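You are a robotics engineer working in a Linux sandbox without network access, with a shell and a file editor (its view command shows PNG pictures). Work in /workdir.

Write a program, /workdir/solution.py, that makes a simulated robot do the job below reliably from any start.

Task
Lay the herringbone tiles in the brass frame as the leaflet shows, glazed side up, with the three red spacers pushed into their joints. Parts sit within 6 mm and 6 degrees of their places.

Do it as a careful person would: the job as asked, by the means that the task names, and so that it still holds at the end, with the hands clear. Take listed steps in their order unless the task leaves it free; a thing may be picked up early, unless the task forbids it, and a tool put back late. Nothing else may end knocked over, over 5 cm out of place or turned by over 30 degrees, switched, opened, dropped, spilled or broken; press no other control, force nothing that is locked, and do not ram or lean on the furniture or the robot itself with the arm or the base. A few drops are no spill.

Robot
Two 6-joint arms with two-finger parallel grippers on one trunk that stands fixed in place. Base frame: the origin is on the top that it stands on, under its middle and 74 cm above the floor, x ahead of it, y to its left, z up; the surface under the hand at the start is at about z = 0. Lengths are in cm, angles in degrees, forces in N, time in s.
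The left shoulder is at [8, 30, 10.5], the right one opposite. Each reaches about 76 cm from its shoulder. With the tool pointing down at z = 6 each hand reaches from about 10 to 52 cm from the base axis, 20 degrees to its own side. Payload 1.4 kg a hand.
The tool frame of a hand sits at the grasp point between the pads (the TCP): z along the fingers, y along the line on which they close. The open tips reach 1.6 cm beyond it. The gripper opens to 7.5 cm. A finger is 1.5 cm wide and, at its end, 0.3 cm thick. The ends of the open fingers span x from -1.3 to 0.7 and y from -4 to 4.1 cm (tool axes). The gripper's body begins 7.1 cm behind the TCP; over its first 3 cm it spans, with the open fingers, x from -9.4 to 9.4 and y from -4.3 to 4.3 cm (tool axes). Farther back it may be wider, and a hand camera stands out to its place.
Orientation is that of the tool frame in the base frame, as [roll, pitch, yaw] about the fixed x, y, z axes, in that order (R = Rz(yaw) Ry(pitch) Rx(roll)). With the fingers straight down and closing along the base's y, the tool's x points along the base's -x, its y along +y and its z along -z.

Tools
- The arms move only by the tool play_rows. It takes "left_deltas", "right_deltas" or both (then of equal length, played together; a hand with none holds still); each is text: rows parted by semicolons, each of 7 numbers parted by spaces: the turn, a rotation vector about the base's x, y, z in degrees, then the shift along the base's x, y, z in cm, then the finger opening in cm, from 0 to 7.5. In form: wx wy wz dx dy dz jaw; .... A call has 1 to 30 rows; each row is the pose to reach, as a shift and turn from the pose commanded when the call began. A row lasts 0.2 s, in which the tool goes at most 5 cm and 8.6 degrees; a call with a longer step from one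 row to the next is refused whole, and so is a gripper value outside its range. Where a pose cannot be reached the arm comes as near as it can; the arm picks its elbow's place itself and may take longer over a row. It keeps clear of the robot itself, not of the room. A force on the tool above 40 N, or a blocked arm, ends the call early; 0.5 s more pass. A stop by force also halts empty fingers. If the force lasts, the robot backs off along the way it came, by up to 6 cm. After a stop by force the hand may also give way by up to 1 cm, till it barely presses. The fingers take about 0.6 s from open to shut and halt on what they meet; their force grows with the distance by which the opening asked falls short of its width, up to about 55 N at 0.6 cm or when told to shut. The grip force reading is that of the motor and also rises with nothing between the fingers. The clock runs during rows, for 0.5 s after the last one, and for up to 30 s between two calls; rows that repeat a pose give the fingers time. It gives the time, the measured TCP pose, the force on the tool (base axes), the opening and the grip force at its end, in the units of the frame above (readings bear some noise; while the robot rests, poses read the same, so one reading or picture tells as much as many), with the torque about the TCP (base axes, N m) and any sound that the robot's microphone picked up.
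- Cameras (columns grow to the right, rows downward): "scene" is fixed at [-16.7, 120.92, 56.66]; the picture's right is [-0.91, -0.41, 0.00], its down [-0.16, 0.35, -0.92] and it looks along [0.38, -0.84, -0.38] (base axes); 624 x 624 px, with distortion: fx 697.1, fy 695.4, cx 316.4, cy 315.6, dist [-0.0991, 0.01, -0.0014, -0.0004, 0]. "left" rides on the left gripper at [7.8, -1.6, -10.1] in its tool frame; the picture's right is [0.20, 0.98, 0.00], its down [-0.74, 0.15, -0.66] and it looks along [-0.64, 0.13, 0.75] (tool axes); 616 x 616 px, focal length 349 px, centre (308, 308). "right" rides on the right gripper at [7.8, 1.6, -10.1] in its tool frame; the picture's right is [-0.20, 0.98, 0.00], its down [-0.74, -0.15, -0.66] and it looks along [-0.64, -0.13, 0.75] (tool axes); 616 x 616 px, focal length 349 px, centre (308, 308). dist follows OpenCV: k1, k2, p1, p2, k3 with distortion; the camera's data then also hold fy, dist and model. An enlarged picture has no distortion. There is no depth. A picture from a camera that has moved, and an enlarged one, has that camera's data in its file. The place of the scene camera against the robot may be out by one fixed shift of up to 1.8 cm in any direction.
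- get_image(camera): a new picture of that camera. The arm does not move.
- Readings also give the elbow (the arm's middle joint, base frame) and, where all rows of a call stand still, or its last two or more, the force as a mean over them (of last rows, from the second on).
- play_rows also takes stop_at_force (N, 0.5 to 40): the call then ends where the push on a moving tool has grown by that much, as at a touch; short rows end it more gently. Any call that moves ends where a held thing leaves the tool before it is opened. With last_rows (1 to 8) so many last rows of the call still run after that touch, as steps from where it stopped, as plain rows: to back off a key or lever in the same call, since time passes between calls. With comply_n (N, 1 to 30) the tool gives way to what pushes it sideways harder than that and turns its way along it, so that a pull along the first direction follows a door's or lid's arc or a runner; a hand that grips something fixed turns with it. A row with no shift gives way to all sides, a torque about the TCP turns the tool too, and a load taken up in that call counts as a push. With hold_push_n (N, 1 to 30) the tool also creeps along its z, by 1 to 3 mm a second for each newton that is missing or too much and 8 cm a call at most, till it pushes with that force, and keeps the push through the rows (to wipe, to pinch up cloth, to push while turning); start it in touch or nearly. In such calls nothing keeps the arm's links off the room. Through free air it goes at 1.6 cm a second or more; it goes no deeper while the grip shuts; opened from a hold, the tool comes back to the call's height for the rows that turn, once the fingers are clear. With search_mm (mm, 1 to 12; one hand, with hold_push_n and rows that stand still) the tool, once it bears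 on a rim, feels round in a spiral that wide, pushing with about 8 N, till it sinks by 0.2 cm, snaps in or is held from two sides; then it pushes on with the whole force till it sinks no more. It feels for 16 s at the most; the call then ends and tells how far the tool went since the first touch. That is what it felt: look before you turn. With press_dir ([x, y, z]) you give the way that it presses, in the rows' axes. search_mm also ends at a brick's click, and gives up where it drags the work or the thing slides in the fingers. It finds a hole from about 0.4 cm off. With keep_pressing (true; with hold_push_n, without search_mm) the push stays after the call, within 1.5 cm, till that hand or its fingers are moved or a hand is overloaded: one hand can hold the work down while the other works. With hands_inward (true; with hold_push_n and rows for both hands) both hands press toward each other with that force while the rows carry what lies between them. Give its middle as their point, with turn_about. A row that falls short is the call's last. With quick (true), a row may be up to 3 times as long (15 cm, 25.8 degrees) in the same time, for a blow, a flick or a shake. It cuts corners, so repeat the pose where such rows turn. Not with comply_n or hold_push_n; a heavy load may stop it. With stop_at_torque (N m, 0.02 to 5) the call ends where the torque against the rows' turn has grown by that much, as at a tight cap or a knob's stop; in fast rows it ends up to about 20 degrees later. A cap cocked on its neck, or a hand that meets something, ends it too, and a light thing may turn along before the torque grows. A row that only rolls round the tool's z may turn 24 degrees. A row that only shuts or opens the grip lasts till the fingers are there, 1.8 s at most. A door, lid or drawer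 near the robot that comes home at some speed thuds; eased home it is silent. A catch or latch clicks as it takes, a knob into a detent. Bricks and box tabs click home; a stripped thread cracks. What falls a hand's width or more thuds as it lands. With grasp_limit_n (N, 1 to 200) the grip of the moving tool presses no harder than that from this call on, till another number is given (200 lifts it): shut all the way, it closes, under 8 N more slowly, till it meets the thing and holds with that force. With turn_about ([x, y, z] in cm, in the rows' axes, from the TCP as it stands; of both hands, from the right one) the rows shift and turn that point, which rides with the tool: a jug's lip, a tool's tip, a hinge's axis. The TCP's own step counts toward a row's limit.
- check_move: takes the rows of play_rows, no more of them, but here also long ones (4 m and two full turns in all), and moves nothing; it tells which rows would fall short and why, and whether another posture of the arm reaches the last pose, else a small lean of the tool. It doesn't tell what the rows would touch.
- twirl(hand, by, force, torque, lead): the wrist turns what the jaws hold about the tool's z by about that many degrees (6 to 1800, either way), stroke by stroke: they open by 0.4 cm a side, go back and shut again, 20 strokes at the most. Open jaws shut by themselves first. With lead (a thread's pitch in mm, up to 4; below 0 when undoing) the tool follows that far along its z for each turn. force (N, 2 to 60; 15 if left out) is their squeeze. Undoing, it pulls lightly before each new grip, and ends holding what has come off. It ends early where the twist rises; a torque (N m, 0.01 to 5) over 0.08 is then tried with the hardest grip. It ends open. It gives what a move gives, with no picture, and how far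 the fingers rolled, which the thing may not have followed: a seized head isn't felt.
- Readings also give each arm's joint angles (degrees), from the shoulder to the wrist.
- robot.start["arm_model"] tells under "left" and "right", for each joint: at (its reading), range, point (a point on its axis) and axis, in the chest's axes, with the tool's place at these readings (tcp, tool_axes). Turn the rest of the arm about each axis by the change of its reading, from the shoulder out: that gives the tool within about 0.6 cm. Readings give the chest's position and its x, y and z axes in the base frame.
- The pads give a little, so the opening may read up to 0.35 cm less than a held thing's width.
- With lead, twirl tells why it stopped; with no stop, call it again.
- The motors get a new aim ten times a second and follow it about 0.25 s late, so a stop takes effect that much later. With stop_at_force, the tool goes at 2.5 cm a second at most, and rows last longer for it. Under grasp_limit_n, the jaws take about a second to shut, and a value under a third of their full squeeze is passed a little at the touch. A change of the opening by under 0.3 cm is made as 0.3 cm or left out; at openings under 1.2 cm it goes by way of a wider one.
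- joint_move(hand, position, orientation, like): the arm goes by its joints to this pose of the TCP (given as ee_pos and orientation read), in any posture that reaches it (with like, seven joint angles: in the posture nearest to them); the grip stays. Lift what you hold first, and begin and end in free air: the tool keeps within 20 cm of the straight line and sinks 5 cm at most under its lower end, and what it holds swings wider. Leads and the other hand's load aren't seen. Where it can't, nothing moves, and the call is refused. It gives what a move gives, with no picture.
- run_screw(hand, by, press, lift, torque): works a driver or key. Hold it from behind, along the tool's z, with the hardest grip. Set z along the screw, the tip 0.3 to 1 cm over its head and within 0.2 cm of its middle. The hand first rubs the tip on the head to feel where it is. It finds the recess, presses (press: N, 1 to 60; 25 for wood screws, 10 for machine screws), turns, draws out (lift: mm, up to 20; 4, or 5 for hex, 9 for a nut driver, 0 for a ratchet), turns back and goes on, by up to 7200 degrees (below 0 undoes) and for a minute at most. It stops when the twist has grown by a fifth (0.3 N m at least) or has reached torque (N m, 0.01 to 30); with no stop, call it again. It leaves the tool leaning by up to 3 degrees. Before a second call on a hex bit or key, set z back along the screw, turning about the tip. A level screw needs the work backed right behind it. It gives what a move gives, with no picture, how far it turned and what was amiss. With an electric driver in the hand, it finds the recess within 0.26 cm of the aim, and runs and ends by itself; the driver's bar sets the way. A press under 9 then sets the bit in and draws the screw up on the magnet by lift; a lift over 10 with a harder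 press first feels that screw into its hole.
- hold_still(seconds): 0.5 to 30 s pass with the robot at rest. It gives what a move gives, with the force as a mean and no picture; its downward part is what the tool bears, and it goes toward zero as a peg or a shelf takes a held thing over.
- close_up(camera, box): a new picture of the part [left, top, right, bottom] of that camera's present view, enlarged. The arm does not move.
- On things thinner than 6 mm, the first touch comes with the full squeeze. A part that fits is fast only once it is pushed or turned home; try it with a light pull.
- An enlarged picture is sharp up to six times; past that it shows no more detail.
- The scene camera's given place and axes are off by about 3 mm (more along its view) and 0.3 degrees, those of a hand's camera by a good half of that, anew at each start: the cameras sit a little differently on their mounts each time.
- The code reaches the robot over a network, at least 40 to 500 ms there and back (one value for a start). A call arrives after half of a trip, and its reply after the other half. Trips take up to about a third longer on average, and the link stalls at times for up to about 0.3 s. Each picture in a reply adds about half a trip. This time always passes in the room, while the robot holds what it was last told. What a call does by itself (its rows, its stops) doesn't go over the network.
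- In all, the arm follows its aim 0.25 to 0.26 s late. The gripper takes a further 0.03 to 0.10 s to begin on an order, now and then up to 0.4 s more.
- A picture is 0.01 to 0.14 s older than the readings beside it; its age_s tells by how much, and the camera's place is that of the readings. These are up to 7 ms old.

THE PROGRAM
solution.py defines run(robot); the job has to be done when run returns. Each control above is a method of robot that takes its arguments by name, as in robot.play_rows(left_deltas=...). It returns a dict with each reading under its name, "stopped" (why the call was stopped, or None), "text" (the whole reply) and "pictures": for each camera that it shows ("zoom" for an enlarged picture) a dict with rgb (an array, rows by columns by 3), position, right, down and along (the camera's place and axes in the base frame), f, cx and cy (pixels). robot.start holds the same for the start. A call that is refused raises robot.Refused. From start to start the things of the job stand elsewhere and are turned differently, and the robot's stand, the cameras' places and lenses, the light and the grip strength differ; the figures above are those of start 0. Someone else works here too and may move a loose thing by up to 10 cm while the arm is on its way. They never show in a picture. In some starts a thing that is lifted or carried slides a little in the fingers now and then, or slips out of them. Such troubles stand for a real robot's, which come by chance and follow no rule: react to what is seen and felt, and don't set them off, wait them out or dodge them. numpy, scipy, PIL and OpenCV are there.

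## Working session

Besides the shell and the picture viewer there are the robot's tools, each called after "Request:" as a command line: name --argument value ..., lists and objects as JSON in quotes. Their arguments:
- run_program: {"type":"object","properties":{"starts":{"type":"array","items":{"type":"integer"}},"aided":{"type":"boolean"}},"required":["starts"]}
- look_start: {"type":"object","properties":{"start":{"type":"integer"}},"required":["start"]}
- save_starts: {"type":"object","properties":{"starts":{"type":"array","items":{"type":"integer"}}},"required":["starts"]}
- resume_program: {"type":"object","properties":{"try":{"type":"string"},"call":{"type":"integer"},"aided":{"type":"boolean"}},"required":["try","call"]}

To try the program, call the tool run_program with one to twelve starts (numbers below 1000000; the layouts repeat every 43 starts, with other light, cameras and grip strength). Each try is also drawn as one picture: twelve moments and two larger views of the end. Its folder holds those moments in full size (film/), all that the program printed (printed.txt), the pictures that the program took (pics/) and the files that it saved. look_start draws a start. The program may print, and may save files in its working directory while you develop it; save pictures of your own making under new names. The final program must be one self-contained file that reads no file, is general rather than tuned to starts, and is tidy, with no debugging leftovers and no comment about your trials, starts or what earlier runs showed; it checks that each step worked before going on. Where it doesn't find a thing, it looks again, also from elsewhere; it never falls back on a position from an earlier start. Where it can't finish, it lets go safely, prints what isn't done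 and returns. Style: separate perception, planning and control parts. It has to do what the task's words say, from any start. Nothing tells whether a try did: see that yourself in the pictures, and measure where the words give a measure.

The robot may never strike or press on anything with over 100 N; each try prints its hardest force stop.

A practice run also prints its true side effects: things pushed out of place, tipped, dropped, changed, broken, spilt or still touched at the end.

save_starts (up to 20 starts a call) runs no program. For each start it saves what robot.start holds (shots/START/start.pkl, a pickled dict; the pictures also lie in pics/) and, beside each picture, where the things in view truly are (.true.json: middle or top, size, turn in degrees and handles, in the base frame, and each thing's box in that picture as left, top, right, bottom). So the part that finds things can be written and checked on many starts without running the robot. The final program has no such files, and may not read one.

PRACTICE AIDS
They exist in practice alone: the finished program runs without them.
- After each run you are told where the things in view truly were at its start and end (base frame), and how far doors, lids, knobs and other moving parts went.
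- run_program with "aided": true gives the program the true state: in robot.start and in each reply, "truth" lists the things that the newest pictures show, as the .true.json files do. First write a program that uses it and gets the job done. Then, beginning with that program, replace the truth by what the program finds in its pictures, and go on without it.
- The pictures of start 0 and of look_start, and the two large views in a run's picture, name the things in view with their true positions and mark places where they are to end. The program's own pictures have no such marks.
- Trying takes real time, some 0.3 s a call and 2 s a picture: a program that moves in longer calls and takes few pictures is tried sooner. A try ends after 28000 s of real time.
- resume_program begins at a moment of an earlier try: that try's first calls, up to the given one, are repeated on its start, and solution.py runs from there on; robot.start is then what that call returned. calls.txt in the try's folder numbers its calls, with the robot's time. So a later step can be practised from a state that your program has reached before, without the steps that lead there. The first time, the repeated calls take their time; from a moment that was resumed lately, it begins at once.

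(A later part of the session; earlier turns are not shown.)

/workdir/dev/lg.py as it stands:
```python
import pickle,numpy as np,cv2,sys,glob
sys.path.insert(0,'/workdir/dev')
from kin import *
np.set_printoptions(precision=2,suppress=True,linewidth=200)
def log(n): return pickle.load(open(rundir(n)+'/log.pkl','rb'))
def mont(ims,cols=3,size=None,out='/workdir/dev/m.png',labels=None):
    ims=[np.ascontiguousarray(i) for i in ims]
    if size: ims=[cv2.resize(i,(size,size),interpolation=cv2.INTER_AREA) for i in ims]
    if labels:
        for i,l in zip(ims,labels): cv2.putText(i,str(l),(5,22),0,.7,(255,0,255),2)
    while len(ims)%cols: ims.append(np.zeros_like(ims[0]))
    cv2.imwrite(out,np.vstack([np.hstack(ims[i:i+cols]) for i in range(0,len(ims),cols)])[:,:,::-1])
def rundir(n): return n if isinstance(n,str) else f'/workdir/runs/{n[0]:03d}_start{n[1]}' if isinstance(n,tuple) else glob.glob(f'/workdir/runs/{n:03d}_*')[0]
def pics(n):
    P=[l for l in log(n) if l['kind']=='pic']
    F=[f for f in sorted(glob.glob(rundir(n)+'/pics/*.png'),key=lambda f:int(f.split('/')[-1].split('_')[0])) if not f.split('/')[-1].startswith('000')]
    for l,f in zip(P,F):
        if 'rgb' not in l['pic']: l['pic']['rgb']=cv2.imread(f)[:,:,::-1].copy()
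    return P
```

```bash
cd /workdir/dev; grep -n "STEP\|plan\|STAGED\|SETBACK\|PLACED\|FETCH\|PUT" ../runs/018_start10/notes.txt | grep -v STEP | cut -c1-170 | sed -n '1,75p'; grep "STAGED" ../runs/018_start10/notes.txt | tail -4
```

```text
4:[48 p24] plan spacer [37.74 15.53  2.12] 0 left 0 3.4 0.03 False [32.   48.    0.85] 4.0
8:[66 p28] STAGED spacer [31.36 47.5   0.9 ] 31.28
10:[68 p29] plan square teal tile [11.46 13.36  1.1 ] 0 left 0.0 6.4 0.03 True [41.88 23.08  3.01] 0.0
24:[99 p36] PLACED square teal tile [ 0.22 -0.08  0.   -0.07 -0.16  0.02]
26:[102 p37] plan square white tile [ 31.35 -22.59   1.1 ] 0 right 0.0 6.4 0.05 False [22.   -4.    1.15] 4.1
30:[119 p39] STAGED square white tile [21.97 -3.92  1.1 ] 0.0
32:[122 p40] plan square white tile [21.97 -3.9   1.11] 0 left 0.0 6.4 0.01 True [42.02 12.88  2.99] 0.0
48:[157 p48] PLACED square white tile [-0.05 -0.02  0.   -0.06 -0.2   0.37]
50:[157 p48] FETCH square teal tile [62.22 43.44  1.09] [54.22 43.44  1.09] -4.542754093218436
51:[158 p48] SETBACK no clear way for the left arm
53:[159 p48] FETCH square teal tile [62.22 43.44  1.09] [54.22 43.44  1.09] -1.5427540932184352
54:[159 p48] SETBACK no clear way for the left arm
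56:[161 p49] SETBACK there is no way to take the square teal tile
58:[161 p49] FETCH square teal tile [62.24 43.49  1.09] [54.24 43.49  1.09] -4.555972647017012
65:[179 p55] FETCH square teal tile [58.98 44.14  1.1 ] [54.28 42.43  1.1 ] -1.3459977610066016
73:[202 p63] plan square teal tile [54.65 42.82  1.1 ] 0 left -22.0 5.35 5.21 True [42.09  7.77  3.07] 5.6
75:[210 p64] SETBACK the fingers met something on their way down to the square teal tile
77:[214 p65] plan square teal tile [54.77 42.84  1.1 ] 0 left -22.0 6.4 6.02 True [42.08  7.77  3.07] 6.6
79:[222 p65] SETBACK the fingers met something on their way down to the square teal tile
81:[227 p66] plan square teal tile [54.81 42.66  1.1 ] 0 left 32.0 6.4 4.76 False [20.   -4.    1.15] 8.9
85:[247 p68] STAGED square teal tile [20.22 -4.32  1.1 ] 0.01
87:[249 p69] plan square teal tile [20.19 -4.29  1.11] 0 left 8.0 6.4 0.18 True [42.1   7.77  3.23] 0.2
107:[287 p79] PLACED square teal tile [ 0.06 -0.    0.   -0.03 -0.2  -2.14]
109:[289 p80] plan long white tile [30.59 -4.89  1.11] 0 left 8.0 6.4 0.18 True [39.37 17.89  3.17] 0.2
125:[325 p88] PLACED long white tile [ 0.06 -0.    0.01 -0.01 -0.23 -0.83]
127:[327 p89] plan long teal tile [34.82 32.82  1.09] 0 left 0.0 6.4 0.03 True [36.94 10.27  3.24] 0.0
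141:[360 p96] PLACED long teal tile [ 0.02 -0.03  0.   -0.23  0.04  0.72]
143:[362 p97] plan long white tile [41.36 -2.03  1.08] 0 left 16.0 6.4 0.67 True [34.28 22.95  3.09] 0.7
157:[396 p104] PLACED long white tile [ 0.16 -0.08  0.01 -0.03 -0.23 -0.52]
159:[398 p105] plan long teal tile [20.62 40.72  1.11] 0 left 0.0 6.4 0.05 True [31.77 15.24  3.26] 0.0
171:[423 p111] PLACED long teal tile [ 0.04 -0.02 -0.   -0.23  0.01  0.33]
173:[427 p112] plan long white tile [ 21.16 -16.56   1.14] 0 right 8.0 6.4 0.17 True [29.35  7.57  3.14] 0.4
176:[435 p112] SETBACK the right arm stopped (stopped in row 6 (right hand): the held thing left the tool; the commanded pose is now the measured one)
180:[442 p114] plan long white tile [25.12 -9.48  1.11] 0 left 8.0 6.4 0.21 True [29.34  7.57  3.14] 0.2
198:[484 p123] PLACED long white tile [ 0.07  0.06  0.01  0.01 -0.25 -0.37]
200:[486 p124] plan long teal tile [40.91 58.2   1.1 ] 0 left 0.0 5.8 1.36 True [26.59 20.29  3.27] 1.4
214:[520 p132] PLACED long teal tile [-0.09 -0.07  0.   -0.24  0.02 -0.11]
216:[525 p133] plan square white tile [9.58 1.06 1.13] 0 right 32.0 6.4 2.61 False [18.   -4.    1.15] 6.6
220:[543 p135] STAGED square white tile [18.   -3.93  1.1 ] 0.0
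222:[547 p136] plan square white tile [18.02 -3.95  1.11] 0 left 0.0 6.4 0.01 True [26.71 12.64  3.28] 0.0
234:[575 p142] PLACED square white tile [ 0.03 -0.01  0.01 -0.03 -0.25 -0.31]
236:[578 p144] plan spacer [31.35 47.69  0.75] 31 left 0 3.4 0.08 True [39.44 20.48  2.34] 0.1
249:[611 p152] PLACED spacer [-0.07 -0.07 -0.08  0.14 -0.59 -0.13]
252:[617 p156] plan spacer [33.   39.04  0.61] 32 left -15 2.6 2.46 True [34.28 15.39  2.36] 2.8
255:[627 p156] SETBACK the fingers didn't close on the spacer
257:[631 p157] SETBACK the spacer doesn't show where it was
260:[637 p161] plan spacer [36.11 56.83  1.09] 46 left 0 3.4 0.04 True [34.28 15.39  2.36] 0.0
279:[687 p175] PLACED spacer [ 0.01  0.05 -0.01 -0.15 -0.68  0.25]
282:[693 p179] plan spacer [33.59 36.95  1.93] 179 left 0.0 4.6 16.02 False [12.    4.    2.06] 50.0
286:[713 p183] STAGED spacer [12.02  3.93  2.26] 179.05
288:[716 p185] plan spacer [12.09  3.88  2.2 ] 179 left 0.0 4.6 16.03 False [12.    4.    2.06] 50.0
292:[734 p189] STAGED spacer [11.98  3.89  2.24] 178.96
294:[737 p191] plan spacer [12.02  3.86  2.21] 179 left 0.0 4.6 16.04 False [12.    4.    2.06] 50.0
298:[754 p195] STAGED spacer [11.9   3.99  2.27] 178.96
300:[757 p197] plan spacer [11.96  3.94  2.23] 179 left 0.0 4.6 16.03 False [12.    4.    2.06] 50.0
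304:[775 p201] STAGED spacer [11.97  4.06  2.24] 178.97
306:[778 p203] plan spacer [12.02  4.05  2.17] 179 left 0.0 4.6 16.04 False [12.    4.    2.06] 50.0
310:[797 p207] STAGED spacer [11.94  3.99  2.26] 179.06
312:[800 p209] plan spacer [12.01  3.92  2.22] 179 left 0.0 4.6 16.04 False [12.    4.    2.06] 50.0
316:[818 p213] STAGED spacer [11.92  3.97  2.27] 178.97
318:[821 p215] plan spacer [11.95  3.93  2.24] 179 left 0.0 4.6 16.03 False [12.    4.    2.06] 50.0
322:[839 p219] STAGED spacer [11.9   4.04  2.27] 179.04
324:[842 p221] plan spacer [11.95  3.99  2.23] 179 left 0.0 4.6 16.04 False [12.    4.    2.06] 50.0
328:[859 p225] STAGED spacer [11.97  3.86  2.22] 179.0
330:[862 p227] plan spacer [11.99  3.83  2.24] 179 left 0.0 4.6 16.03 False [12.    4.    2.06] 50.0
334:[881 p231] STAGED spacer [12.03  3.82  2.23] 179.11
336:[884 p233] plan spacer [12.06  3.77  2.23] 179 left 0.0 4.6 16.03 False [12.    4.    2.06] 50.0
340:[902 p237] STAGED spacer [11.93  4.02  2.24] 179.02
342:[905 p239] plan spacer [11.95  4.01  2.22] 179 left 0.0 4.6 16.03 False [12.    4.    2.06] 50.0
346:[927 p243] STAGED spacer [12.    3.89  2.27] 179.13
348:[930 p245] plan spacer [12.06  3.87  2.21] 179 left 0.0 4.6 16.03 False [12.    4.    2.06] 50.0
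352:[949 p249] STAGED spacer [11.95  3.89  2.26] 179.08
354:[952 p251] plan spacer [11.95  3.89  2.26] 179 left 0.0 4.6 16.02 False [12.    4.    2.06] 50.0
358:[968 p255] STAGED spacer [11.95  3.95  2.24] 179.02
360:[971 p257] plan spacer [11.96  3.95  2.23] 179 left 0.0 4.6 16.04 False [12.    4.    2.06] 50.0
[6768 p1767] STAGED spacer [12.27  4.14  2.18] 179.11
[6789 p1773] STAGED spacer [12.33  4.14  2.2 ] 179.13
[6814 p1779] STAGED spacer [12.34  4.08  2.19] 179.18
[6836 p1785] STAGED spacer [12.33  4.18  2.19] 179.03
```

```bash
cd /workdir/dev; grep -n "FETCH\|slide\|SETBACK" ../runs/018_start16/notes.txt | cut -c1-190 | sed -n '1,40p'; grep -n "FETCH" ../runs/018_start16/notes.txt | cut -c1-130 | tail -16
```

```text
3:[44 p21] SETBACK the spacer doesn't show where it was
71:[214 p65] slide: down [ 0.06 -0.03 -0.02] [-0.06 -0.19 -0.06] [ 0.    0.11 -0.72] [1.1 0.7 3.4]
72:[214 p65] slide [ 0.27 -0.08 -0.   -0.    0.   -0.32] [ 0.    0.11 -0.72] [1.1 0.7 3.4] [ 41.77 -22.65   2.35] [-0.06  0.03  0.02]
73:[216 p66] slide [ 0.26 -0.08 -0.   -0.    0.   -0.19] [ 0.55  0.09 -0.76] [-3.1  0.6  1.6] [ 41.77 -22.65   2.35] [-0.04  0.02  0.05]
74:[218 p67] slide [ 0.15 -0.06 -0.   -0.    0.   -0.24] [ 0.64 -0.04 -0.74] [-4.4 -1.5  2.2] [ 41.89 -22.67   2.34] [0.02 0.   0.05]
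75:[220 p68] slide [ 0.15 -0.07 -0.   -0.    0.   -0.7 ] [ 0.75  0.01 -0.74] [-2.7 -0.3  1.6] [ 41.88 -22.67   2.35] [ 0.09 -0.01  0.04]
76:[222 p69] slide [ 0.01  0.01 -0.   -0.    0.   -0.38] [ 0.65  0.03 -0.79] [-0.9  0.6  2.2] [ 42.03 -22.75   2.34] [ 0.18 -0.03  0.04]
144:[377 p104] slide: down [ 0.01  0.03 -0.08] [-0.09  0.04  0.09] [-0.11  0.13 -0.73] [4.2 2.3 5.5]
145:[377 p104] slide [ 0.02 -0.19 -0.   -0.    0.   -1.39] [-0.11  0.13 -0.73] [4.2 2.3 5.5] [ 31.87 -14.85   2.34] [-0.04  0.01  0.08]
146:[379 p105] slide [ 0.03 -0.19 -0.   -0.    0.   -1.4 ] [-0.1  -0.32 -0.74] [1.7 1.9 4.9] [ 31.85 -14.85   2.33] [-0.07  0.05  0.09]
147:[381 p106] slide [ 0.03 -0.19 -0.   -0.    0.   -1.4 ] [-0.1  -0.46 -0.75] [2.1 3.6 4.9] [ 31.85 -14.85   2.33] [-0.08  0.02  0.1 ]
148:[383 p107] slide [ 0.03 -0.19 -0.   -0.    0.   -1.52] [-0.09 -0.6  -0.75] [-3.   0.8  3.2] [ 31.85 -14.85   2.33] [-0.11 -0.01  0.11]
149:[385 p108] slide [ 0.03 -0.2  -0.   -0.    0.   -1.44] [-0.11 -0.76 -0.76] [1.  2.4 4.8] [ 31.85 -14.84   2.32] [-0.14 -0.04  0.12]
150:[387 p109] slide [ 0.04 -0.17 -0.   -0.    0.   -1.53] [-0.12 -0.87 -0.74] [0.1 1.6 2.8] [ 31.84 -14.86   2.32] [-0.19 -0.1   0.13]
151:[389 p110] slide [ 0.03 -0.17 -0.   -0.    0.   -1.47] [-0.16 -0.97 -0.74] [-1.7  1.4  3.5] [ 31.85 -14.87   2.32] [-0.24 -0.14  0.13]
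152:[391 p111] slide [ 0.03 -0.15 -0.   -0.    0.   -1.52] [-0.2  -0.98 -0.77] [0.6 1.8 3.3] [ 31.85 -14.89   2.32] [-0.38 -0.2   0.12]
153:[393 p112] slide [ 0.03 -0.14 -0.   -0.    0.   -1.47] [-0.23 -1.02 -0.72] [2.2 2.3 5.2] [ 31.84 -14.9    2.32] [-0.45 -0.25  0.13]
154:[395 p113] slide [ 0.02 -0.13 -0.   -0.    0.   -1.57] [-0.26 -1.12 -0.76] [0.6 3.3 3.6] [ 31.85 -14.91   2.31] [-0.51 -0.29  0.14]
155:[397 p114] slide [ 0.01 -0.05 -0.   -0.    0.   -1.48] [-0.27 -1.04 -0.74] [1.5 2.7 4.8] [ 31.85 -14.99   2.31] [-0.62 -0.34  0.14]
156:[399 p115] slide [ 0.01 -0.05 -0.   -0.    0.   -1.56] [-0.29 -1.05 -0.76] [0.4 2.3 3.7] [ 31.85 -14.99   2.31] [-0.67 -0.37  0.14]
160:[412 p119] slide: down [ 0.    0.01 -0.01] [-0.04  0.03 -0.02] [-0.04  0.07 -0.72] [2.8 1.6 5.4]
161:[412 p119] slide [ 0.15  0.1  -0.   -0.    0.    1.19] [-0.04  0.07 -0.72] [2.8 1.6 5.4] [ 36.76 -20.24   2.36] [-0.01  0.    0.01]
162:[414 p120] slide [ 0.1   0.1  -0.   -0.    0.    1.14] [ 0.44  0.28 -0.73] [-0.9 -0.1  2.4] [ 36.81 -20.26   2.3 ] [-0.08 -0.04  0.06]
163:[416 p121] slide [ 0.11  0.1  -0.   -0.    0.    1.13] [ 0.52  0.34 -0.76] [-1.9 -1.4  2.8] [ 36.81 -20.26   2.3 ] [-0.07 -0.07  0.06]
164:[418 p122] slide [ 0.1   0.09 -0.   -0.    0.    1.26] [ 0.56  0.43 -0.76] [-2.2 -1.3  2.8] [ 36.82 -20.26   2.29] [-0.07 -0.11  0.06]
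165:[420 p123] slide [ 0.11  0.09 -0.   -0.    0.    1.2 ] [ 0.63  0.48 -0.75] [-2.4 -1.3  3. ] [ 36.82 -20.25   2.29] [-0.06 -0.16  0.06]
166:[422 p124] slide [ 0.11  0.09 -0.   -0.    0.    1.22] [ 0.7   0.59 -0.75] [-2.7 -1.8  3.3] [ 36.82 -20.25   2.29] [-0.06 -0.19  0.07]
167:[424 p125] slide [ 0.09  0.09 -0.   -0.    0.    1.28] [ 0.76  0.66 -0.78] [ 1.4 -1.   4.8] [ 36.83 -20.25   2.29] [-0.04 -0.22  0.07]
168:[426 p126] slide [ 0.11  0.09 -0.   -0.    0.    1.08] [ 0.81  0.74 -0.74] [-0.7 -0.9  4. ] [ 36.81 -20.25   2.29] [-0.04 -0.27  0.07]
169:[428 p127] slide [ 0.1   0.08 -0.   -0.    0.    1.2 ] [ 0.89  0.81 -0.77] [4.3 0.  5.5] [ 36.82 -20.24   2.29] [-0.04 -0.3   0.07]
170:[430 p128] slide [ 0.1   0.09 -0.   -0.    0.    1.22] [ 0.96  0.88 -0.77] [-0.7 -1.5  4.3] [ 36.81 -20.25   2.29] [-0.01 -0.34  0.08]
171:[432 p129] slide [ 0.09  0.08 -0.   -0.    0.    1.29] [ 0.97  0.89 -0.74] [ 0.2 -1.   2.8] [ 36.82 -20.24   2.29] [ 0.03 -0.41  0.08]
172:[434 p130] slide [ 0.09  0.07 -0.   -0.    0.    1.32] [ 1.01  0.99 -0.73] [-3.4 -2.   2.7] [ 36.82 -20.23   2.29] [ 0.03 -0.46  0.08]
187:[464 p138] FETCH long teal tile [60.56 12.45  1.08] [55.06 21.98  1.08] -1.7078761509745746
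188:[474 p140] slide: down [-0.29  0.07 -0.09] [0.32 1.19 0.06] [-0.13 -0.06 -0.72] [2.2 0.4 1. ]
189:[474 p140] slide [-5.47  9.54 -0.    0.   -0.    0.  ] [-0.13 -0.06 -0.72] [2.2 0.4 1. ] [60.54 12.44  1.08] [ 0.05 -0.27  0.07]
190:[476 p141] slide [-5.25  9.08 -0.    0.    0.    0.  ] [-0.61  0.47 -0.75] [ 2.9 -1.2  1.9] [60.31 12.9   1.1 ] [0.77 0.75 0.07]
191:[478 p142] slide [-5.13  8.83 -0.   -0.    0.   -0.  ] [-0.67  0.58 -0.74] [ 2.8 -0.9  2.1] [60.19 13.15  1.1 ] [1.74 2.03 0.07]
193:[482 p143] FETCH long teal tile [60.19 12.9   1.1 ] [57.84 13.75  1.1 ] -1.0475438355997853
194:[489 p145] slide: down [-0.24  0.06 -0.05] [0.14 0.48 0.1 ] [-0.05  0.05 -0.72] [ 2.7 -1.1  1.7]
223:[558 p168] FETCH long teal tile [58.27 14.99  1.1 ] [56.35 16.6   1.1 ] 0.0890613462873785
229:[574 p173] FETCH long teal tile [57.84 15.39  1.1 ] [55.93 26.22  1.1 ] -0.5330945378452874
235:[590 p178] FETCH long teal tile [57.8  15.92  1.1 ] [55.89 26.76  1.1 ] -1.0477513209193485
241:[605 p183] FETCH long teal tile [57.82 16.33  1.1 ] [55.91 27.16  1.1 ] -1.5160662227335073
247:[620 p188] FETCH long teal tile [57.88 17.12  1.1 ] [52.38 26.64  1.1 ] -8.478822463446475
253:[636 p193] FETCH long teal tile [57.58 17.52  1.1 ] [52.08 27.04  1.1 ] -8.08687574321657
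259:[650 p198] FETCH long teal tile [57.36 18.04  1.1 ] [51.86 27.56  1.1 ] -7.599152414831116
265:[665 p203] FETCH long teal tile [57.1  18.51  1.1 ] [51.6  28.04  1.1 ] -7.05041888942841
271:[682 p208] FETCH long teal tile [56.86 19.06  1.1 ] [51.36 28.59  1.1 ] -6.46495193878748
277:[698 p213] FETCH long teal tile [56.63 19.66  1.1 ] [51.13 29.18  1.1 ] -5.925130110659855
283:[714 p218] FETCH long teal tile [56.41 20.17  1.1 ] [50.91 29.69  1.1 ] -5.455719682610892
289:[729 p223] FETCH long teal tile [56.13 20.5   1.1 ] [50.63 30.02  1.1 ] -4.940883670100307
295:[744 p228] FETCH long teal tile [55.74 21.66  1.1 ] [47.31 28.73  1.1 ] -8.104153627491632
301:[761 p233] FETCH long teal tile [55.14 22.28  1.1 ] [46.72 29.35  1.1 ] -8.567295770985169
307:[777 p238] FETCH long teal tile [54.65 22.75  1.1 ] [46.22 29.82  1.1 ] -9.033291594811548
313:[794 p243] FETCH long teal tile [54.07 23.22  1.1 ] [46.55 25.96  1.1 ] -9.488743925697573
```

```bash
cd /workdir/dev; sed -n '252,257p;73,81p' ../runs/018_start10/notes.txt | cut -c1-200; echo; grep -n -A30 "\[783" ../runs/018_start9/notes.txt | cut -c1-200 | head -5;  grep -n "NUDGE\|nudged\|PLACED\|SETBACK\|FETCH" ../runs/018_start9/notes.txt | cut -c1-200 | tail -24; cat show.py | head -30
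```

```text
[202 p63] plan square teal tile [54.65 42.82  1.1 ] 0 left -22.0 5.35 5.21 True [42.09  7.77  3.07] 5.6
[210 p64] pick: down [-0.17  0.06 -0.53] [ 0.25  0.41 -0.1 ] [0.  0.9 3.4]
[210 p64] SETBACK the fingers met something on their way down to the square teal tile
[212 p64] STEP 12
[214 p65] plan square teal tile [54.77 42.84  1.1 ] 0 left -22.0 6.4 6.02 True [42.08  7.77  3.07] 6.6
[222 p65] pick: down [-0.21 -0.05 -0.38] [-0.11  0.43 -0.06] [7.4 5.2 3. ]
[222 p65] SETBACK the fingers met something on their way down to the square teal tile
[224 p65] STEP 13
[227 p66] plan square teal tile [54.81 42.66  1.1 ] 0 left 32.0 6.4 4.76 False [20.   -4.    1.15] 8.9
[617 p156] plan spacer [33.   39.04  0.61] 32 left -15 2.6 2.46 True [34.28 15.39  2.36] 2.8
[625 p156] pick: down [-0.25  0.06 -0.23] [ 0.15  0.56 -0.11] [-0.7 -0.9  2.8]
[626 p156] pick: shut [ 0.22  0.1  -0.3 ] [-0.41  0.11  0.65] 0.0
[627 p156] SETBACK the fingers didn't close on the spacer
[629 p156] STEP 28
[631 p157] SETBACK the spacer doesn't show where it was

309:[783 p218] SETBACK the square white tile doesn't show under the fingers
310-[784 p218] STEP 22
311-[784 p218] NUDGE square white tile [ 0.12 -0.12  0.23 -0.08 -0.27  0.26] [-0.12  0.09 -0.23  0.07  0.27 -0.19] 0.25
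312-[796 p223] SETBACK the square white tile doesn't show under the fingers
313-[797 p223] STEP 23
112:[302 p87] PLACED long teal tile [ 0.05  0.11  0.   -0.24  0.04 -0.56]
128:[338 p95] PLACED long white tile [ 0.13  0.07  0.01 -0.04 -0.23  0.48]
150:[391 p106] PLACED long teal tile [ 0.06  0.01 -0.   -0.24  0.02  0.71]
166:[430 p114] PLACED long white tile [-0.05 -0.05  0.01 -0.03 -0.26  0.2 ]
186:[472 p124] PLACED long teal tile [ 0.03  0.05 -0.   -0.25  0.05 -0.08]
202:[509 p132] PLACED square white tile [-0.04  0.03  0.   -0.06 -0.28  0.81]
250:[625 p166] PLACED spacer [ 0.12 -0.21 -0.04 -0.18 -0.68 -0.03]
252:[625 p166] NUDGE long teal tile [ 0.15  0.15  0.   -0.35  0.17 -0.61] [ 0.2  -0.08 -0.    0.16  0.35  0.71] 0.06297999793187582
266:[661 p181] nudged [ 0.04  0.    0.   -0.29  0.05 -0.51]
282:[698 p193] PLACED spacer [ 0.04  0.01 -0.01 -0.28 -0.44  0.06]
306:[770 p213] PLACED spacer [-0.03 -0.07  0.06  0.37 -0.03  0.04]
308:[770 p213] NUDGE square white tile [ 0.13 -0.12  0.23 -0.08 -0.26  0.26] [-0.12  0.1  -0.23  0.07  0.26 -0.2 ] 0.0
309:[783 p218] SETBACK the square white tile doesn't show under the fingers
311:[784 p218] NUDGE square white tile [ 0.12 -0.12  0.23 -0.08 -0.27  0.26] [-0.12  0.09 -0.23  0.07  0.27 -0.19] 0.25
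312:[796 p223] SETBACK the square white tile doesn't show under the fingers
314:[797 p223] NUDGE square white tile [ 0.12 -0.11  0.23 -0.07 -0.28  0.26] [-0.12  0.08 -0.23  0.06  0.28 -0.19] 0.25
315:[809 p228] SETBACK the square white tile doesn't show under the fingers
317:[810 p228] NUDGE square white tile [ 0.12 -0.11  0.23 -0.06 -0.28  0.27] [-0.11  0.07 -0.23  0.05  0.28 -0.2 ] 0.5716308287549076
318:[816 p230] SETBACK the square white tile doesn't show under the fingers
320:[817 p230] NUDGE square white tile [ 0.12 -0.11  0.22 -0.05 -0.28  0.29] [-0.11  0.07 -0.22  0.04  0.28 -0.22] 0.6
321:[833 p235] SETBACK the square white tile doesn't show under the fingers
323:[834 p235] FETCH square white tile [27.23 12.54  2.6 ] [16.89  8.78  2.6 ] -3.645326404927102
324:[838 p237] SETBACK the square white tile doesn't show under the fingers
326:[856 p248] SETBACK the square white tile doesn't show where it was
"""show.py run start picture-numbers... [crop=x0,y0,x1,y1] [cols=3] [size=..]: montage of a run's pictures (numbers as in the notes)"""
import sys,cv2,glob
from lg import *
a=[x for x in sys.argv[1:] if '=' not in x]; o=dict(x.split('=') for x in sys.argv[1:] if '=' in x)
d=rundir((int(a[0]),int(a[1])))
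F=[f for f in sorted(glob.glob(d+'/pics/*.png'),key=lambda f:int(f.split('/')[-1].split('_')[0])) if not f.split('/')[-1].startswith('000')]
N=[n for x in a[2:] for n in (range(int(x.split(':')[0]),int(x.split(':')[1])+1) if ':' in x else [int(x)])]
ims=[]
for n in N:
    f=F[n-1 if n>0 else n]; im=cv2.imread(f)[:,:,::-1]
    if 'crop' in o and 'zoom' not in f: x0,y0,x1,y1=map(int,o['crop'].split(',')); im=im[y0:y1,x0:x1]
    s=int(o.get('size',400)); ims.append(cv2.resize(im,(s,s),interpolation=cv2.INTER_AREA if s<len(im) else cv2.INTER_CUBIC))
mont(ims,int(o.get('cols',min(3,len(ims)))),labels=N)
```

```bash
cd /workdir/dev; sed -n '282,308p' ../runs/018_start9/notes.txt | cut -c1-200; python show.py 18 9 198 204 210 212 214 218 size=420 cols=3
```

```text
[698 p193] PLACED spacer [ 0.04  0.01 -0.01 -0.28 -0.44  0.06]
[698 p193] STEP 18
[701 p195] STEP 19
[704 p197] plan spacer [27.55 61.87  1.  ] 32 left 30 3.4 1.27 False [14.    4.    0.85] 5.8
[709 p197] pick: down [-0.04  0.03  0.05] [-0.15  0.07 -0.05] [-0.9 -0.2  0.9]
[710 p197] pick: shut [-0.    0.01  0.05] [-0.15 -0.07  0.36] 1.44
[716 p199] held True [0.57 0.06 2.54] [-88.4   65.28 -85.46] residual [-0.1   0.16 -0.18  0.05 -0.14 -0.03]
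[723 p201] STAGED spacer [12.93  4.24  1.03] 31.79
[723 p201] STEP 20
[728 p203] plan spacer [13.01  4.06  0.8 ] 31 right 15 3.4 0.57 True [29.77 10.1   2.37] 0.6
[736 p203] pick: down [-0.11  0.02 -0.08] [-0.27  0.11 -0.28] [-0.9 -2.9 -0.4]
[737 p203] pick: shut [-0.04  0.   -0.1 ] [-0.27  0.11 -0.38] 1.44
[742 p205] held True [ 0.33 -0.04  2.18] [ -6.62  15.47 -40.42] residual [-0.14  0.05  0.08 -0.3   0.02  0.03]
[746 p207] held True [ 0.32 -0.04  2.18] [ -6.28  15.08 -40.72] residual [-0.03 -0.01  0.11 -0.21  0.07 -0.02]
[746 p207] insert: above 0 0 [-0.1   0.05 -0.14] [-0.37  0.32 -0.14]
[752 p209] held True [ 0.32 -0.04  2.18] [ -6.16  14.83 -40.8 ] residual [ 0.02 -0.06  0.08 -0.21  0.1  -0.08]
[752 p209] insert: above 0 0 [-0.06  0.06  0.11] [0.1  0.02 0.17]
[757 p209] insert: down 0.6 [ 0.06  0.   -0.64] [-0.1  -0.19  0.19] [ 0.3  1.7 -0.5] [ 0.08 -0.01 -0.07]
[758 p209] insert: down 0.25 [ 0.09  0.07 -0.12] [ 0.1   0.02 -0.23] [-4.  -7.6 -1.3] [0.17 0.05 0.06]
[759 p209] insert: down -0.3 [-0.01  0.03 -0.05] [ 0.03  0.09 -0.13] [-1.3 -0.5  1.8] [ 0.15  0.09 -0.29]
[760 p209] insert: press [-0.05  0.05 -0.05] [-0.04  0.15 -0.03] [3.5 7.7 4.5] [ 0.12  0.11 -0.79]
[761 p209] insert: press [-0.05  0.04 -0.03] [-0.4   0.35 -0.05] [3.1 5.4 6.3] [ 0.12  0.11 -1.27]
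[762 p209] insert: press [0.04 0.01 0.01] [-0.4   0.35 -0.15] [0.7 1.9 7.9] [ 0.21  0.07 -1.73]
[765 p211] held True [ 0.31 -0.04  2.18] [ -5.67  14.43 -39.67] residual [ 0.15 -0.05  0.09 -0.06  0.08 -0.06]
[770 p213] PLACED spacer [-0.03 -0.07  0.06  0.37 -0.03  0.04]
[770 p213] STEP 21
[770 p213] NUDGE square white tile [ 0.13 -0.12  0.23 -0.08 -0.26  0.26] [-0.12  0.1  -0.23  0.07  0.26 -0.2 ] 0.0
```

View /workdir/dev/m.png

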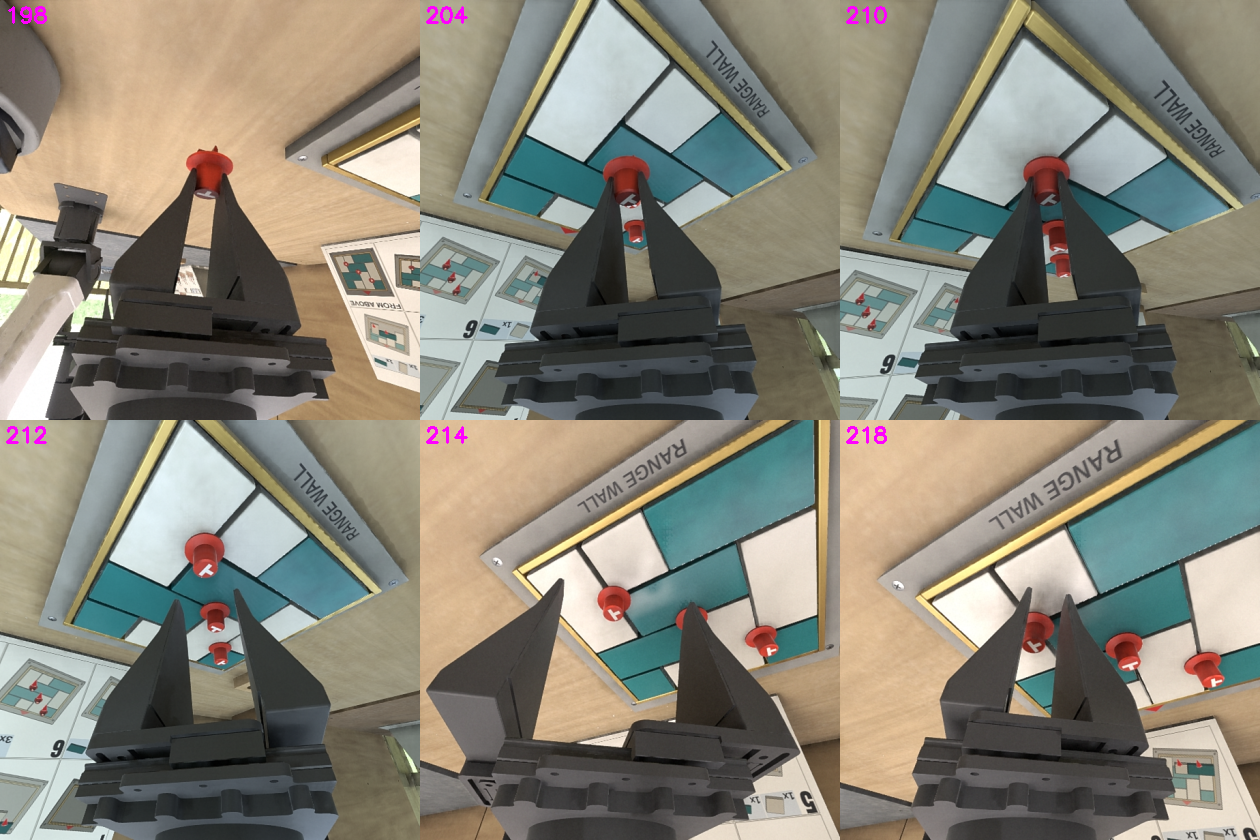

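```bash
cd /workdir; cat src/p4_belief.py; sed -n '/^def spread/,$p' src/p2_pictures.py | head -5; grep -n "^def \|^class \|    def " src/p2_pictures.py
```

```text
# ======================================================================================
# Perception: the joint estimate of the arms' errors and the things' poses
# ======================================================================================

def spread(shift, turn, height=0.01, tilt=0.05):
    """The variances of a pose that is mostly free to slide and turn on a level."""
    return np.array([shift, shift, height, tilt, tilt, turn]) ** 2


class Belief:
    """A Kalman filter over both arms' calibrations and the poses of the frame and the tiles."""
    WOBBLE = np.repeat([0.1, 0.25], 3) ** 2

    def __init__(self, calibration=None):
        self.calibration = calibration or {side: Calibration(side) for side in SIGN}
        self.bodies = []
        self.covariance = np.diag(np.tile(Calibration.SPREAD ** 2, 2))

    def rows(self, part):
        size = len(Calibration.SPREAD)
        if isinstance(part, str):
            return np.arange(size) + size * list(SIGN).index(part)
        return np.arange(6) + 2 * size + 6 * self.bodies.index(part)

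    def add(self, body, variances):
        self.bodies.append(body)
        self.covariance = np.pad(self.covariance, (0, 6))
        self.loosen(body, variances)

    def remove(self, body):
        rows = self.rows(body)
        self.covariance = np.delete(np.delete(self.covariance, rows, 0), rows, 1)
        self.bodies.remove(body)

    def loosen(self, part, variances):
        rows = self.rows(part)
        self.covariance[rows, rows] += variances

    def relate(self, side, q, bodies):
        """How the poses of a tool and some bodies depend on the state, and their covariance."""
        link = np.zeros((6 + 6 * len(bodies), len(self.covariance)))
        link[:6, self.rows(side)] = self.calibration[side].jacobian(q)
        for k, body in enumerate(bodies):
            link[6 * k + 6:6 * k + 12, self.rows(body)] = np.eye(6)
        covariance = link @ self.covariance @ link.T
        covariance[:6, :6] += np.diag(self.WOBBLE)
        return link, covariance

    def absorb(self, link, before, change, after):
        """Takes over a change of the linked values and of their covariance."""
        gain = self.covariance @ link.T @ np.linalg.inv(before)
        step = gain @ change
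        self.covariance = self.covariance - gain @ (before - after) @ gain.T
        self.covariance = (self.covariance + self.covariance.T) / 2
        for side, calibration in self.calibration.items():
            calibration.values = calibration.values + step[self.rows(side)]
        for body in self.bodies:
            body.pose = body.pose.nudged(step[self.rows(body)])

    def doubts(self, side, q, bodies):
        """How unsure each body's place is, in cm, as seen from a tool."""
        covariance, tool = self.relate(side, q, bodies)[1], self.calibration[side].true_pose(q)
        for k, body in enumerate(bodies):
            relative = np.zeros((3, len(covariance)))
            relative[:, :3], relative[:, 6 * k + 6:6 * k + 9] = -np.eye(3), np.eye(3)
            relative[:, 3:6] = np.radians(np.cross(np.eye(3), body.pose.p - tool.p))
            yield np.sqrt(np.trace(relative @ covariance @ relative.T))

    def difference(self, old, new):
        """The link, covariance and value of the difference between two tiles' poses."""
        link = np.zeros((6, len(self.covariance)))
        link[:, self.rows(new)], link[:, self.rows(old)] = np.eye(6), -np.eye(6)
        covariance = link @ self.covariance @ link.T + np.diag(spread(0.1, 1.0, 0.1, 1.0))
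        return link, covariance, old.pose.step_to(new.aligned(old.pose))

    def surprise(self, old, new):
        """How unlikely it is that two tiles are the same one."""
        _, covariance, difference = self.difference(old, new)
        return difference @ np.linalg.solve(covariance, difference)

    def merge(self, old, new):
        link, covariance, difference = self.difference(old, new)
        self.absorb(link, covariance, -difference, np.zeros((6, 6)))
        self.remove(new)

9:class Camera:
12:    def __init__(self, pose, f, centre):
15:    def at(self, pose):
18:    def project(self, points):
23:    def rays(self, pixels):
27:    def on_level(self, pixels, z):
32:    def elevation(self, points):
36:def sample(image, pixels, order=1):
44:def fill_hull(mask, camera, points, value=1):
51:def grow(mask, pixels):
56:def blobs(mask, least_area):
65:class Optics:
68:    def __init__(self, side):
71:    def calibrate(self, pictures):
75:    def balance_on_wood(self, pictures):
84:    def aim_at_fingertips(self, pictures):
92:        def misfit(step):
99:def find_fingertip(rgb, expected):
113:class Picture:
116:    def __init__(self, data, optics, angles, gap):
121:    def camera(self, tool):
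125:    def rgb(self):
129:    def tones(self):
136:    def redness(self):
140:    def level(self):
147:    def colours(self):
161:    def fingers(self):
168:    def clear(self):
194:def straight_edge(side, across, level, half_length, count, outward=1, slack=0.0, share=1.0):
202:def joined(edges):
206:def is_peak(values):
210:def refine_peak(values, index):
216:def steepest_near(slopes, index):
221:class Tile:
226:    def __init__(self, colour, long, pose):
232:    def __str__(self):
236:    def middle(self):
240:    def flat(self):
244:    def hull(self):
249:    def like(self, other):
252:    def aligned(self, other):
257:    def boxes(self, pose=None, margin=0.0):
260:    def face(self, inset=0.5):
265:    def edges(self, eye=UP, fine=False):
279:    def judge(self, support, picture, camera, pose, blockers):
291:    def locate_edge(profile, window, share):
300:class Frame:
304:    def __init__(self, pose):
307:    def boxes(self, pose=None, margin=0.0):
314:    def edges(self, eye=UP, fine=False):
324:    def judge(support, *_):
329:    def locate_edge(profile, window, _):
339:def match_edges(picture, camera, body, pose, reach, blockers, usable):
368:def edge_errors(camera, pose, match):
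378:def motion_slopes(points, slopes, pivot):
387:def fit_edges(picture, tool, bodies, covariance, start, reaches, usable, blockers=()):
397:    def placed():
427:def colour_share(picture, camera, tile, pose, colour, blockers):
439:def rest_pose(tile, pose, supports):
449:def fit_resting(view, tile, pose, freedom, blockers):
459:def find_rest(view, tile, floor, supports, blockers, unexplained):
466:    def at_level(level):
490:def find_tiles(camera, colour, mask, unknown, face_level):
517:def tile_outline(long, yaw, sweep, scale, margin):
527:def best_tile_shape(patch, reach, sweep, scale):
532:    def rate(long, yaw):
```

```bash
cd /workdir; sed -n '186,490p' src/p2_pictures.py
```

```text
# Samples along an edge, in a body's axes. Slack tells how far, in cm, the picture may show it
# off its place; it shows as the first change of colour that is this share of the strongest.
Edge = namedtuple("Edge", "side points along outward slack share")
# Whether a picture agrees with a body's pose, and whether it shows enough edges to pin it down.
Verdict = namedtuple("Verdict", "agrees pinned")


def straight_edge(side, across, level, half_length, count, outward=1, slack=0.0, share=1.0):
    """An edge along one of a body's four sides."""
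    turn = about_z(90.0 * side)
    points = grid([across], np.linspace(-half_length, half_length, count), [level]) @ turn.T
    return Edge(np.full(count, side), points, np.tile(turn[:, 1], (count, 1)), np.tile(outward * turn[:, 0], (count, 1)),
                np.full(count, slack), np.full(count, share))


def joined(edges):
    return Edge(*map(np.concatenate, zip(*edges)))


def is_peak(values):
    return values >= np.maximum(np.roll(values, 1, 1), np.roll(values, -1, 1))


def refine_peak(values, index):
    rows = np.arange(len(values))
    before, at, after = (values[rows, np.clip(index + k, 0, values.shape[1] - 1)] for k in (-1, 0, 1))
    return index + np.clip(0.5 * (before - after) / np.minimum(before - 2 * at + after, -1e-9), -0.5, 0.5)


def steepest_near(slopes, index):
    near = np.abs(np.arange(slopes.shape[1]) - index[:, None]) <= 1
    return refine_peak(slopes, np.where(near, slopes, -np.inf).argmax(1))


class Tile:
    """A tile; its pose is that of the middle of its glazed face, x along its length."""
    ROUNDING = 0.13
    NOISE = 0.8

    def __init__(self, colour, long, pose):
        self.colour, self.long, self.pose = colour, long, pose
        self.half = np.array([TILE_LENGTH if long else TILE_WIDTH, TILE_WIDTH, TILE_THICK]) / 2
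        self.period = 180 if long else 90
        self.sightings, self.misses, self.settled, self.slot = 0, 0, True, None

    def __str__(self):
        return f"{'long' if self.long else 'square'} {self.colour} tile"

    @property
    def middle(self):
        return self.pose.p

    @property
    def flat(self):
        return self.pose.tilt < 2.5

    @property
    def hull(self):
        """Points all round the tile, in its own axes."""
        rim = self.edges().points * [1, 1, 0]
        return np.vstack([rim[::2], self.face(0) - UP * TILE_THICK, grid([-1, 1], [-1, 1], [0]) * self.half])

    def like(self, other):
        return (self.colour, self.long) == (other.colour, other.long)

    def aligned(self, other):
        """The tile's pose, turned by its symmetry to come nearest to another pose."""
        yaw = (other.inverse @ self.pose).yaw
        return self.pose @ Pose(R=about_z(wrap(yaw, self.period) - yaw))

    def boxes(self, pose=None, margin=0.0):
        return [Box((pose or self.pose) @ Pose([0, 0, -self.half[2]]), self.half + margin)]

    def face(self, inset=0.5):
        """Points all over the glazed face, in the tile's axes."""
        x, y = self.half[:2] - inset
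        return grid(np.linspace(-x, x, 9 if self.long else 5), np.linspace(-y, y, 5), [0])

    def edges(self, eye=UP, fine=False):
        """The borders of the face or, for a fine fit, the tile's outline as seen from the eye."""
        edges, radius = [], self.ROUNDING
        for side in range(4):
            across, along = self.half[side % 2] - radius, self.half[1 - side % 2] - 0.35
            count, out = 20 if along > 3 else 12, eye @ about_z(90.0 * side)[:, 0] - across
            if not fine or out > 0:
                edges.append(straight_edge(side, across + 0.7 * radius, -0.3 * radius, along, count, 1, 0.06, 0.25))
            if fine and not 0 < out < 0.28 * eye[2]:
                level = radius - TILE_THICK if out > 0 else -radius
                x, z = radius * unit(np.array([eye[2] - level, -out]))
                edges.append(straight_edge(side, across + x, level + z, along, count, 1, 0.0, 0.55))
        return joined(edges)

    def judge(self, support, picture, camera, pose, blockers):
        """What a picture says of the tile at a pose; a new one must not be part of a larger shape."""
        edges = support.sides >= 4
        shown, share = colour_share(picture, camera, self, pose, self.colour, blockers)
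        if self.sightings:
            complete = edges[::2].any() and edges[1::2].any()
        else:
            complete = edges.all() or (self.long and edges.sum() == 3 and shown > 0.7)
        agrees = support.share > 0.6 and share > 0.7
        return Verdict(agrees and (complete or (self.sightings and self.settled and edges.any())), agrees and complete)

    @staticmethod
    def locate_edge(profile, window, share):
        """The first clear and sudden change of colour on the way outwards; glare changes it gradually."""
        slope = np.gradient(profile @ [[2.5, 0, 0], [-2.5, -1.5, 1], [0, 1.5, 0]], axis=1)
        change = np.minimum(norm(slope), norm(slope - np.roll(slope, 5, 1)))
        least = np.maximum(2.5, share * (change * window).max(1))[:, None]
        peak = is_peak(change) & window & (change >= least)
        return steepest_near(norm(np.gradient(profile, axis=1)), peak.argmax(1)), peak.any(1)


class Frame:
    """The board with its brass rim; its pose lies on the table under the middle."""
    NOISE = 1.1

    def __init__(self, pose):
        self.pose, self.sightings, self.misses, self.settled = pose, 0, 0, True

    def boxes(self, pose=None, margin=0.0):
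        pose = pose or self.pose
        middle, height = (RIM_INNER + RIM_OUTER) / 2, (RIM_TOP - BOARD_TOP) / 2
        bars = [Box(pose @ Pose(R=about_z(90.0 * k)) @ Pose([middle, 0, RIM_TOP - height]),
                    np.array([RIM_OUTER - middle, RIM_OUTER, height]) + margin) for k in range(4)]
        return bars + [Box(pose.raised(BOARD_TOP / 2), np.array([BOARD_HALF, BOARD_HALF, BOARD_TOP / 2]) + margin)]

    def edges(self, eye=UP, fine=False):
        """The outline of each brass bar as seen from the eye."""
        edges = []
        for side in range(4):
            out = eye @ about_z(90.0 * side)[:, 0]
            edges += [straight_edge(side, RIM_INNER, BOARD_TOP if out < RIM_INNER else RIM_TOP, 9.6, 32, -1),
                      straight_edge(side, RIM_OUTER, RIM_TOP if out < RIM_OUTER else BOARD_TOP, 10.0, 32)]
        return joined(edges)

    @staticmethod
    def judge(support, *_):
        agrees = support.share > 0.5 and support.visible > 24
        return Verdict(agrees, agrees)

    @staticmethod
    def locate_edge(profile, window, _):
        """The steepest fall of yellow tone."""
        fall = -np.gradient(np.log(profile + 8) @ [0.5, 0.5, -1], axis=1)
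        fall *= is_peak(fall) & window
        return steepest_near(-np.gradient(profile @ [0.5, 0.5, -1], axis=1), fall.argmax(1)), fall.max(1) > 0.025


Match = namedtuple("Match", "points pixels normals side slack found", defaults=[None] * 3)


def match_edges(picture, camera, body, pose, reach, blockers, usable):
    """Pairs the visible samples of a body's edges with edges of the picture within reach (cm)."""
    edge = body.edges(pose.local(camera.pose.p), reach < 0.2)
    pixels, depth = camera.project(pose.apply(edge.points))
    tangent = unit(camera.project(pose.apply(edge.points + 0.01 * edge.along))[0] - pixels)
    normals = tangent[:, ::-1] * [1, -1]
    scale = ((camera.project(pose.apply(edge.points + 0.01 * edge.outward))[0] - pixels) * normals).sum(1) / 0.01
    normals *= np.sign(scale)[:, None]
    span = np.clip(np.abs(scale) * reach, 0, 40) + 2.0
    visible = (depth > 2) & (np.abs(scale) > 1.5)
    for offset in (-1.0, 0.0, 1.0):
        visible &= sample(usable, pixels + offset * normals * np.minimum(span, 3.5)[:, None], 0) > 0
    for box in blockers:
        visible &= ~box.hides(camera.pose.p, pose.apply(edge.points + 0.06 * UP))
    edge = Edge(*(values[visible] for values in edge))
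    pixels, normals, tangent, span = (values[visible] for values in (pixels, normals, tangent, span))
    if not visible.any():
        return Match(edge.points, pixels, normals, edge.side, edge.slack, np.zeros(0, bool))
    limit = np.ceil(span.max())
    offsets = np.arange(-limit - 3, limit + 1.1, 0.5)
    probes = (pixels[:, None, None] + offsets[:, None] * normals[:, None, None]
              + np.array([-1.5, 0, 1.5])[:, None, None] * tangent[:, None, None])
    probes = np.clip(probes, 0.6, np.array(picture.raw.shape[1::-1]) - 0.6)
    index, found = body.locate_edge(sample(picture.rgb, probes).mean(1), np.abs(offsets) < span[:, None], edge.share)
    pixels = pixels + (offsets[0] + 0.5 * index)[:, None] * normals
    found &= sample(usable, pixels, 0) > 0
    return Match(edge.points, pixels, normals, edge.side, edge.slack, found)


def edge_errors(camera, pose, match):
    """The samples' distances from their edges in pixels, and how they change as the points move."""
    points = pose.apply(match.points)
    local = camera.pose.local(points)
    flat = local[:, :2] / local[:, 2:]
    errors = ((camera.centre + camera.f * flat - match.pixels) * match.normals).sum(1)
    slope = np.column_stack([match.normals, -(flat * match.normals).sum(1)]) * camera.f / local[:, 2:]
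    return errors, points, slope @ camera.pose.R.T


def motion_slopes(points, slopes, pivot):
    return np.hstack([slopes, np.radians(np.cross(points - pivot, slopes))])


Support = namedtuple("Support", "visible share sides")
Fit = namedtuple("Fit", "step covariance support")
REACHES = (0.7, 0.35, 0.14)


def fit_edges(picture, tool, bodies, covariance, start, reaches, usable, blockers=()):
    """Fits the tool's pose and the bodies' poses to the picture's edges.

    The result is a step of six values for the tool and for each body, weighed against the
    covariance of their present poses, and tells how well each body's edges were found.
    """
    prior = np.linalg.inv(covariance)
    step = np.array(start, float)
    usable = (usable & ~grow(picture.colours["red"], 3)).astype(np.uint8)

    def placed():
        steps = step.reshape(-1, 6)
        return tool.nudged(steps[0]), [body.pose.nudged(s) for body, s in zip(bodies, steps[1:])]

    for reach in reaches:
        hand, poses = placed()
        boxes = [body.boxes(pose, 0.04) for body, pose in zip(bodies, poses)]
        matches = [match_edges(picture, picture.camera(hand), body, pose, reach,
                               [*blockers, *itertools.chain(*boxes[:k], *boxes[k + 1:])], usable)
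                   for k, (body, pose) in enumerate(zip(bodies, poses))]
        for softness in (1.0, 0.5, 0.25, 0.12):
            hand, poses = placed()
            information, pull, support = prior.copy(), -prior @ step, []
            for k, (body, pose, match) in enumerate(zip(bodies, poses, matches)):
                errors, points, slopes = edge_errors(picture.camera(hand), pose, match)
                rows = np.zeros((len(errors), len(step)))
                rows[:, :6] = -motion_slopes(points, slopes, hand.p)
                rows[:, 6 * k + 6:6 * k + 12] = motion_slopes(points, slopes, pose.p)
                slack = match.slack * norm(slopes)
                tolerance = 0.6 + slack + softness * reach * norm(slopes)
                weights = match.found / (1 + (errors / tolerance) ** 2) ** 2 / (body.NOISE ** 2 + 4 * slack ** 2)
                information += rows.T @ (rows * weights[:, None])
                pull -= rows.T @ (weights * errors)
                good = match.found & (np.abs(errors) < 1.2 + slack)
                support.append(Support(len(good), good.sum() / max(len(good), 1),
                                       np.bincount(match.side[good], minlength=4)))
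            step += np.linalg.solve(information, pull)
    return Fit(step, np.linalg.inv(information), support)


def colour_share(picture, camera, tile, pose, colour, blockers):
    """How much of a tile's face is in view, and how much of that has a colour."""
    points = pose.apply(tile.face())
    pixels, depth = camera.project(points)
    seen = (depth > 2) & (sample((picture.clear & ~picture.colours["red"]).astype(np.uint8), pixels, 0) > 0)
    for box in blockers:
        seen &= ~box.hides(camera.pose.p, points)
    if not seen.any():
        return 0.0, 0.0
    return seen.mean(), sample(picture.colours[colour].astype(np.uint8), pixels[seen], 0).mean()


def rest_pose(tile, pose, supports):
    """How a tile comes to lie on the table and some boxes when it is lowered at a pose's place."""
    x, y = tile.half[:2] - 0.1
    points = grid(np.linspace(-x, x, 26 if tile.long else 13), np.linspace(-y, y, 13), [0])
    base = flat_pose(*pose.apply(-UP * TILE_THICK)[:2], 0, pose.yaw)
    plane = linprog(UP, -(points + UP), -heights(supports, base.apply(points)), bounds=(None, None)).x
    slope = rotation(np.degrees(np.arctan([plane[1], -plane[0], 0])))
    return base @ Pose(UP * plane[2], slope) @ Pose(UP * TILE_THICK)


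def fit_resting(view, tile, pose, freedom, blockers):
    """Fits a tile from a start pose; gives the share of its edges that show, or 0, and its pose."""
    trial = copy(tile)
    trial.pose = pose
    fit = fit_edges(view.picture, view.tool, [trial], np.diag(np.r_[Belief.WOBBLE, freedom]), np.zeros(12),
                    REACHES, view.picture.clear, blockers)
    pose, camera = pose.nudged(fit.step[6:]), view.picture.camera(view.tool.nudged(fit.step[:6]))
    return fit.support[0].share * tile.judge(fit.support[0], view.picture, camera, pose, blockers).pinned, pose


def find_rest(view, tile, floor, supports, blockers, unexplained):
    """The pose, flat on the floor or leaning on supports, that a picture bears out best, or None.

    With unexplained set, the tile may also lie on something that is not known.
    """
    centre, tight = view.camera.project(tile.pose.p)[0], spread(1.0, 8.0, 0.05, 0.5)

    def at_level(level):
        return flat_pose(*view.camera.on_level(centre, level), tile.pose.yaw)

    level, blockers = TILE_THICK + heights(floor, tile.pose.p), blockers + supports
    share, flat = fit_resting(view, tile, at_level(level), spread(1.0, 8.0), blockers)
    sunk = min((box.distance(flat.apply(tile.face(0.4) - UP * 0.6)).min() for box in supports + floor), default=1)
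    options, starts = [(share + 0.1 * (share > 0) - 0.25 * (sunk < 0), flat)], [flat]
    for shift in grid([0, -0.7, 0.7], [0, -0.7, 0.7], [0]) if options[0][0] < 0.98 else []:
        pose = rest_pose(tile, at_level(level + 0.4).shifted(shift), floor + supports)
        if all(norm(pose.step_to(start)[2:5] * [8, 1, 1]) > 3.5 for start in starts):
            starts.append(pose)
            share, pose = fit_resting(view, tile, Pose(at_level(pose.p[2]).p, pose.R), tight, blockers)
            rest = rest_pose(tile, pose, floor + supports)
            if norm(rest.step_to(flat)[2:5] * [8, 1, 1]) > 3.5:
                options += [(share, pose), fit_resting(view, tile, rest, spread(1.0, 8.0, 0.1, 1.5), blockers)]
    share, pose = max(options, key=lambda option: option[0])
    if share < 0.6 and unexplained:
        tilts = [rotation([x, y, 0]) for x, y in ((0, 0), (15, 0), (-15, 0), (0, 15), (0, -15))]
        share, pose = max((fit_resting(view, tile, at_level(level + 0.9) @ Pose(R=tilt), spread(1.0, 8.0, 0.7, 9.0),
                                       blockers) for tilt in tilts), key=lambda option: option[0])
        share *= share > 0.75 and -0.3 < pose.apply(tile.hull)[:, 2].min() - level + TILE_THICK < 1.4
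    return pose if share > 0.5 else None


def find_tiles(camera, colour, mask, unknown, face_level):
```

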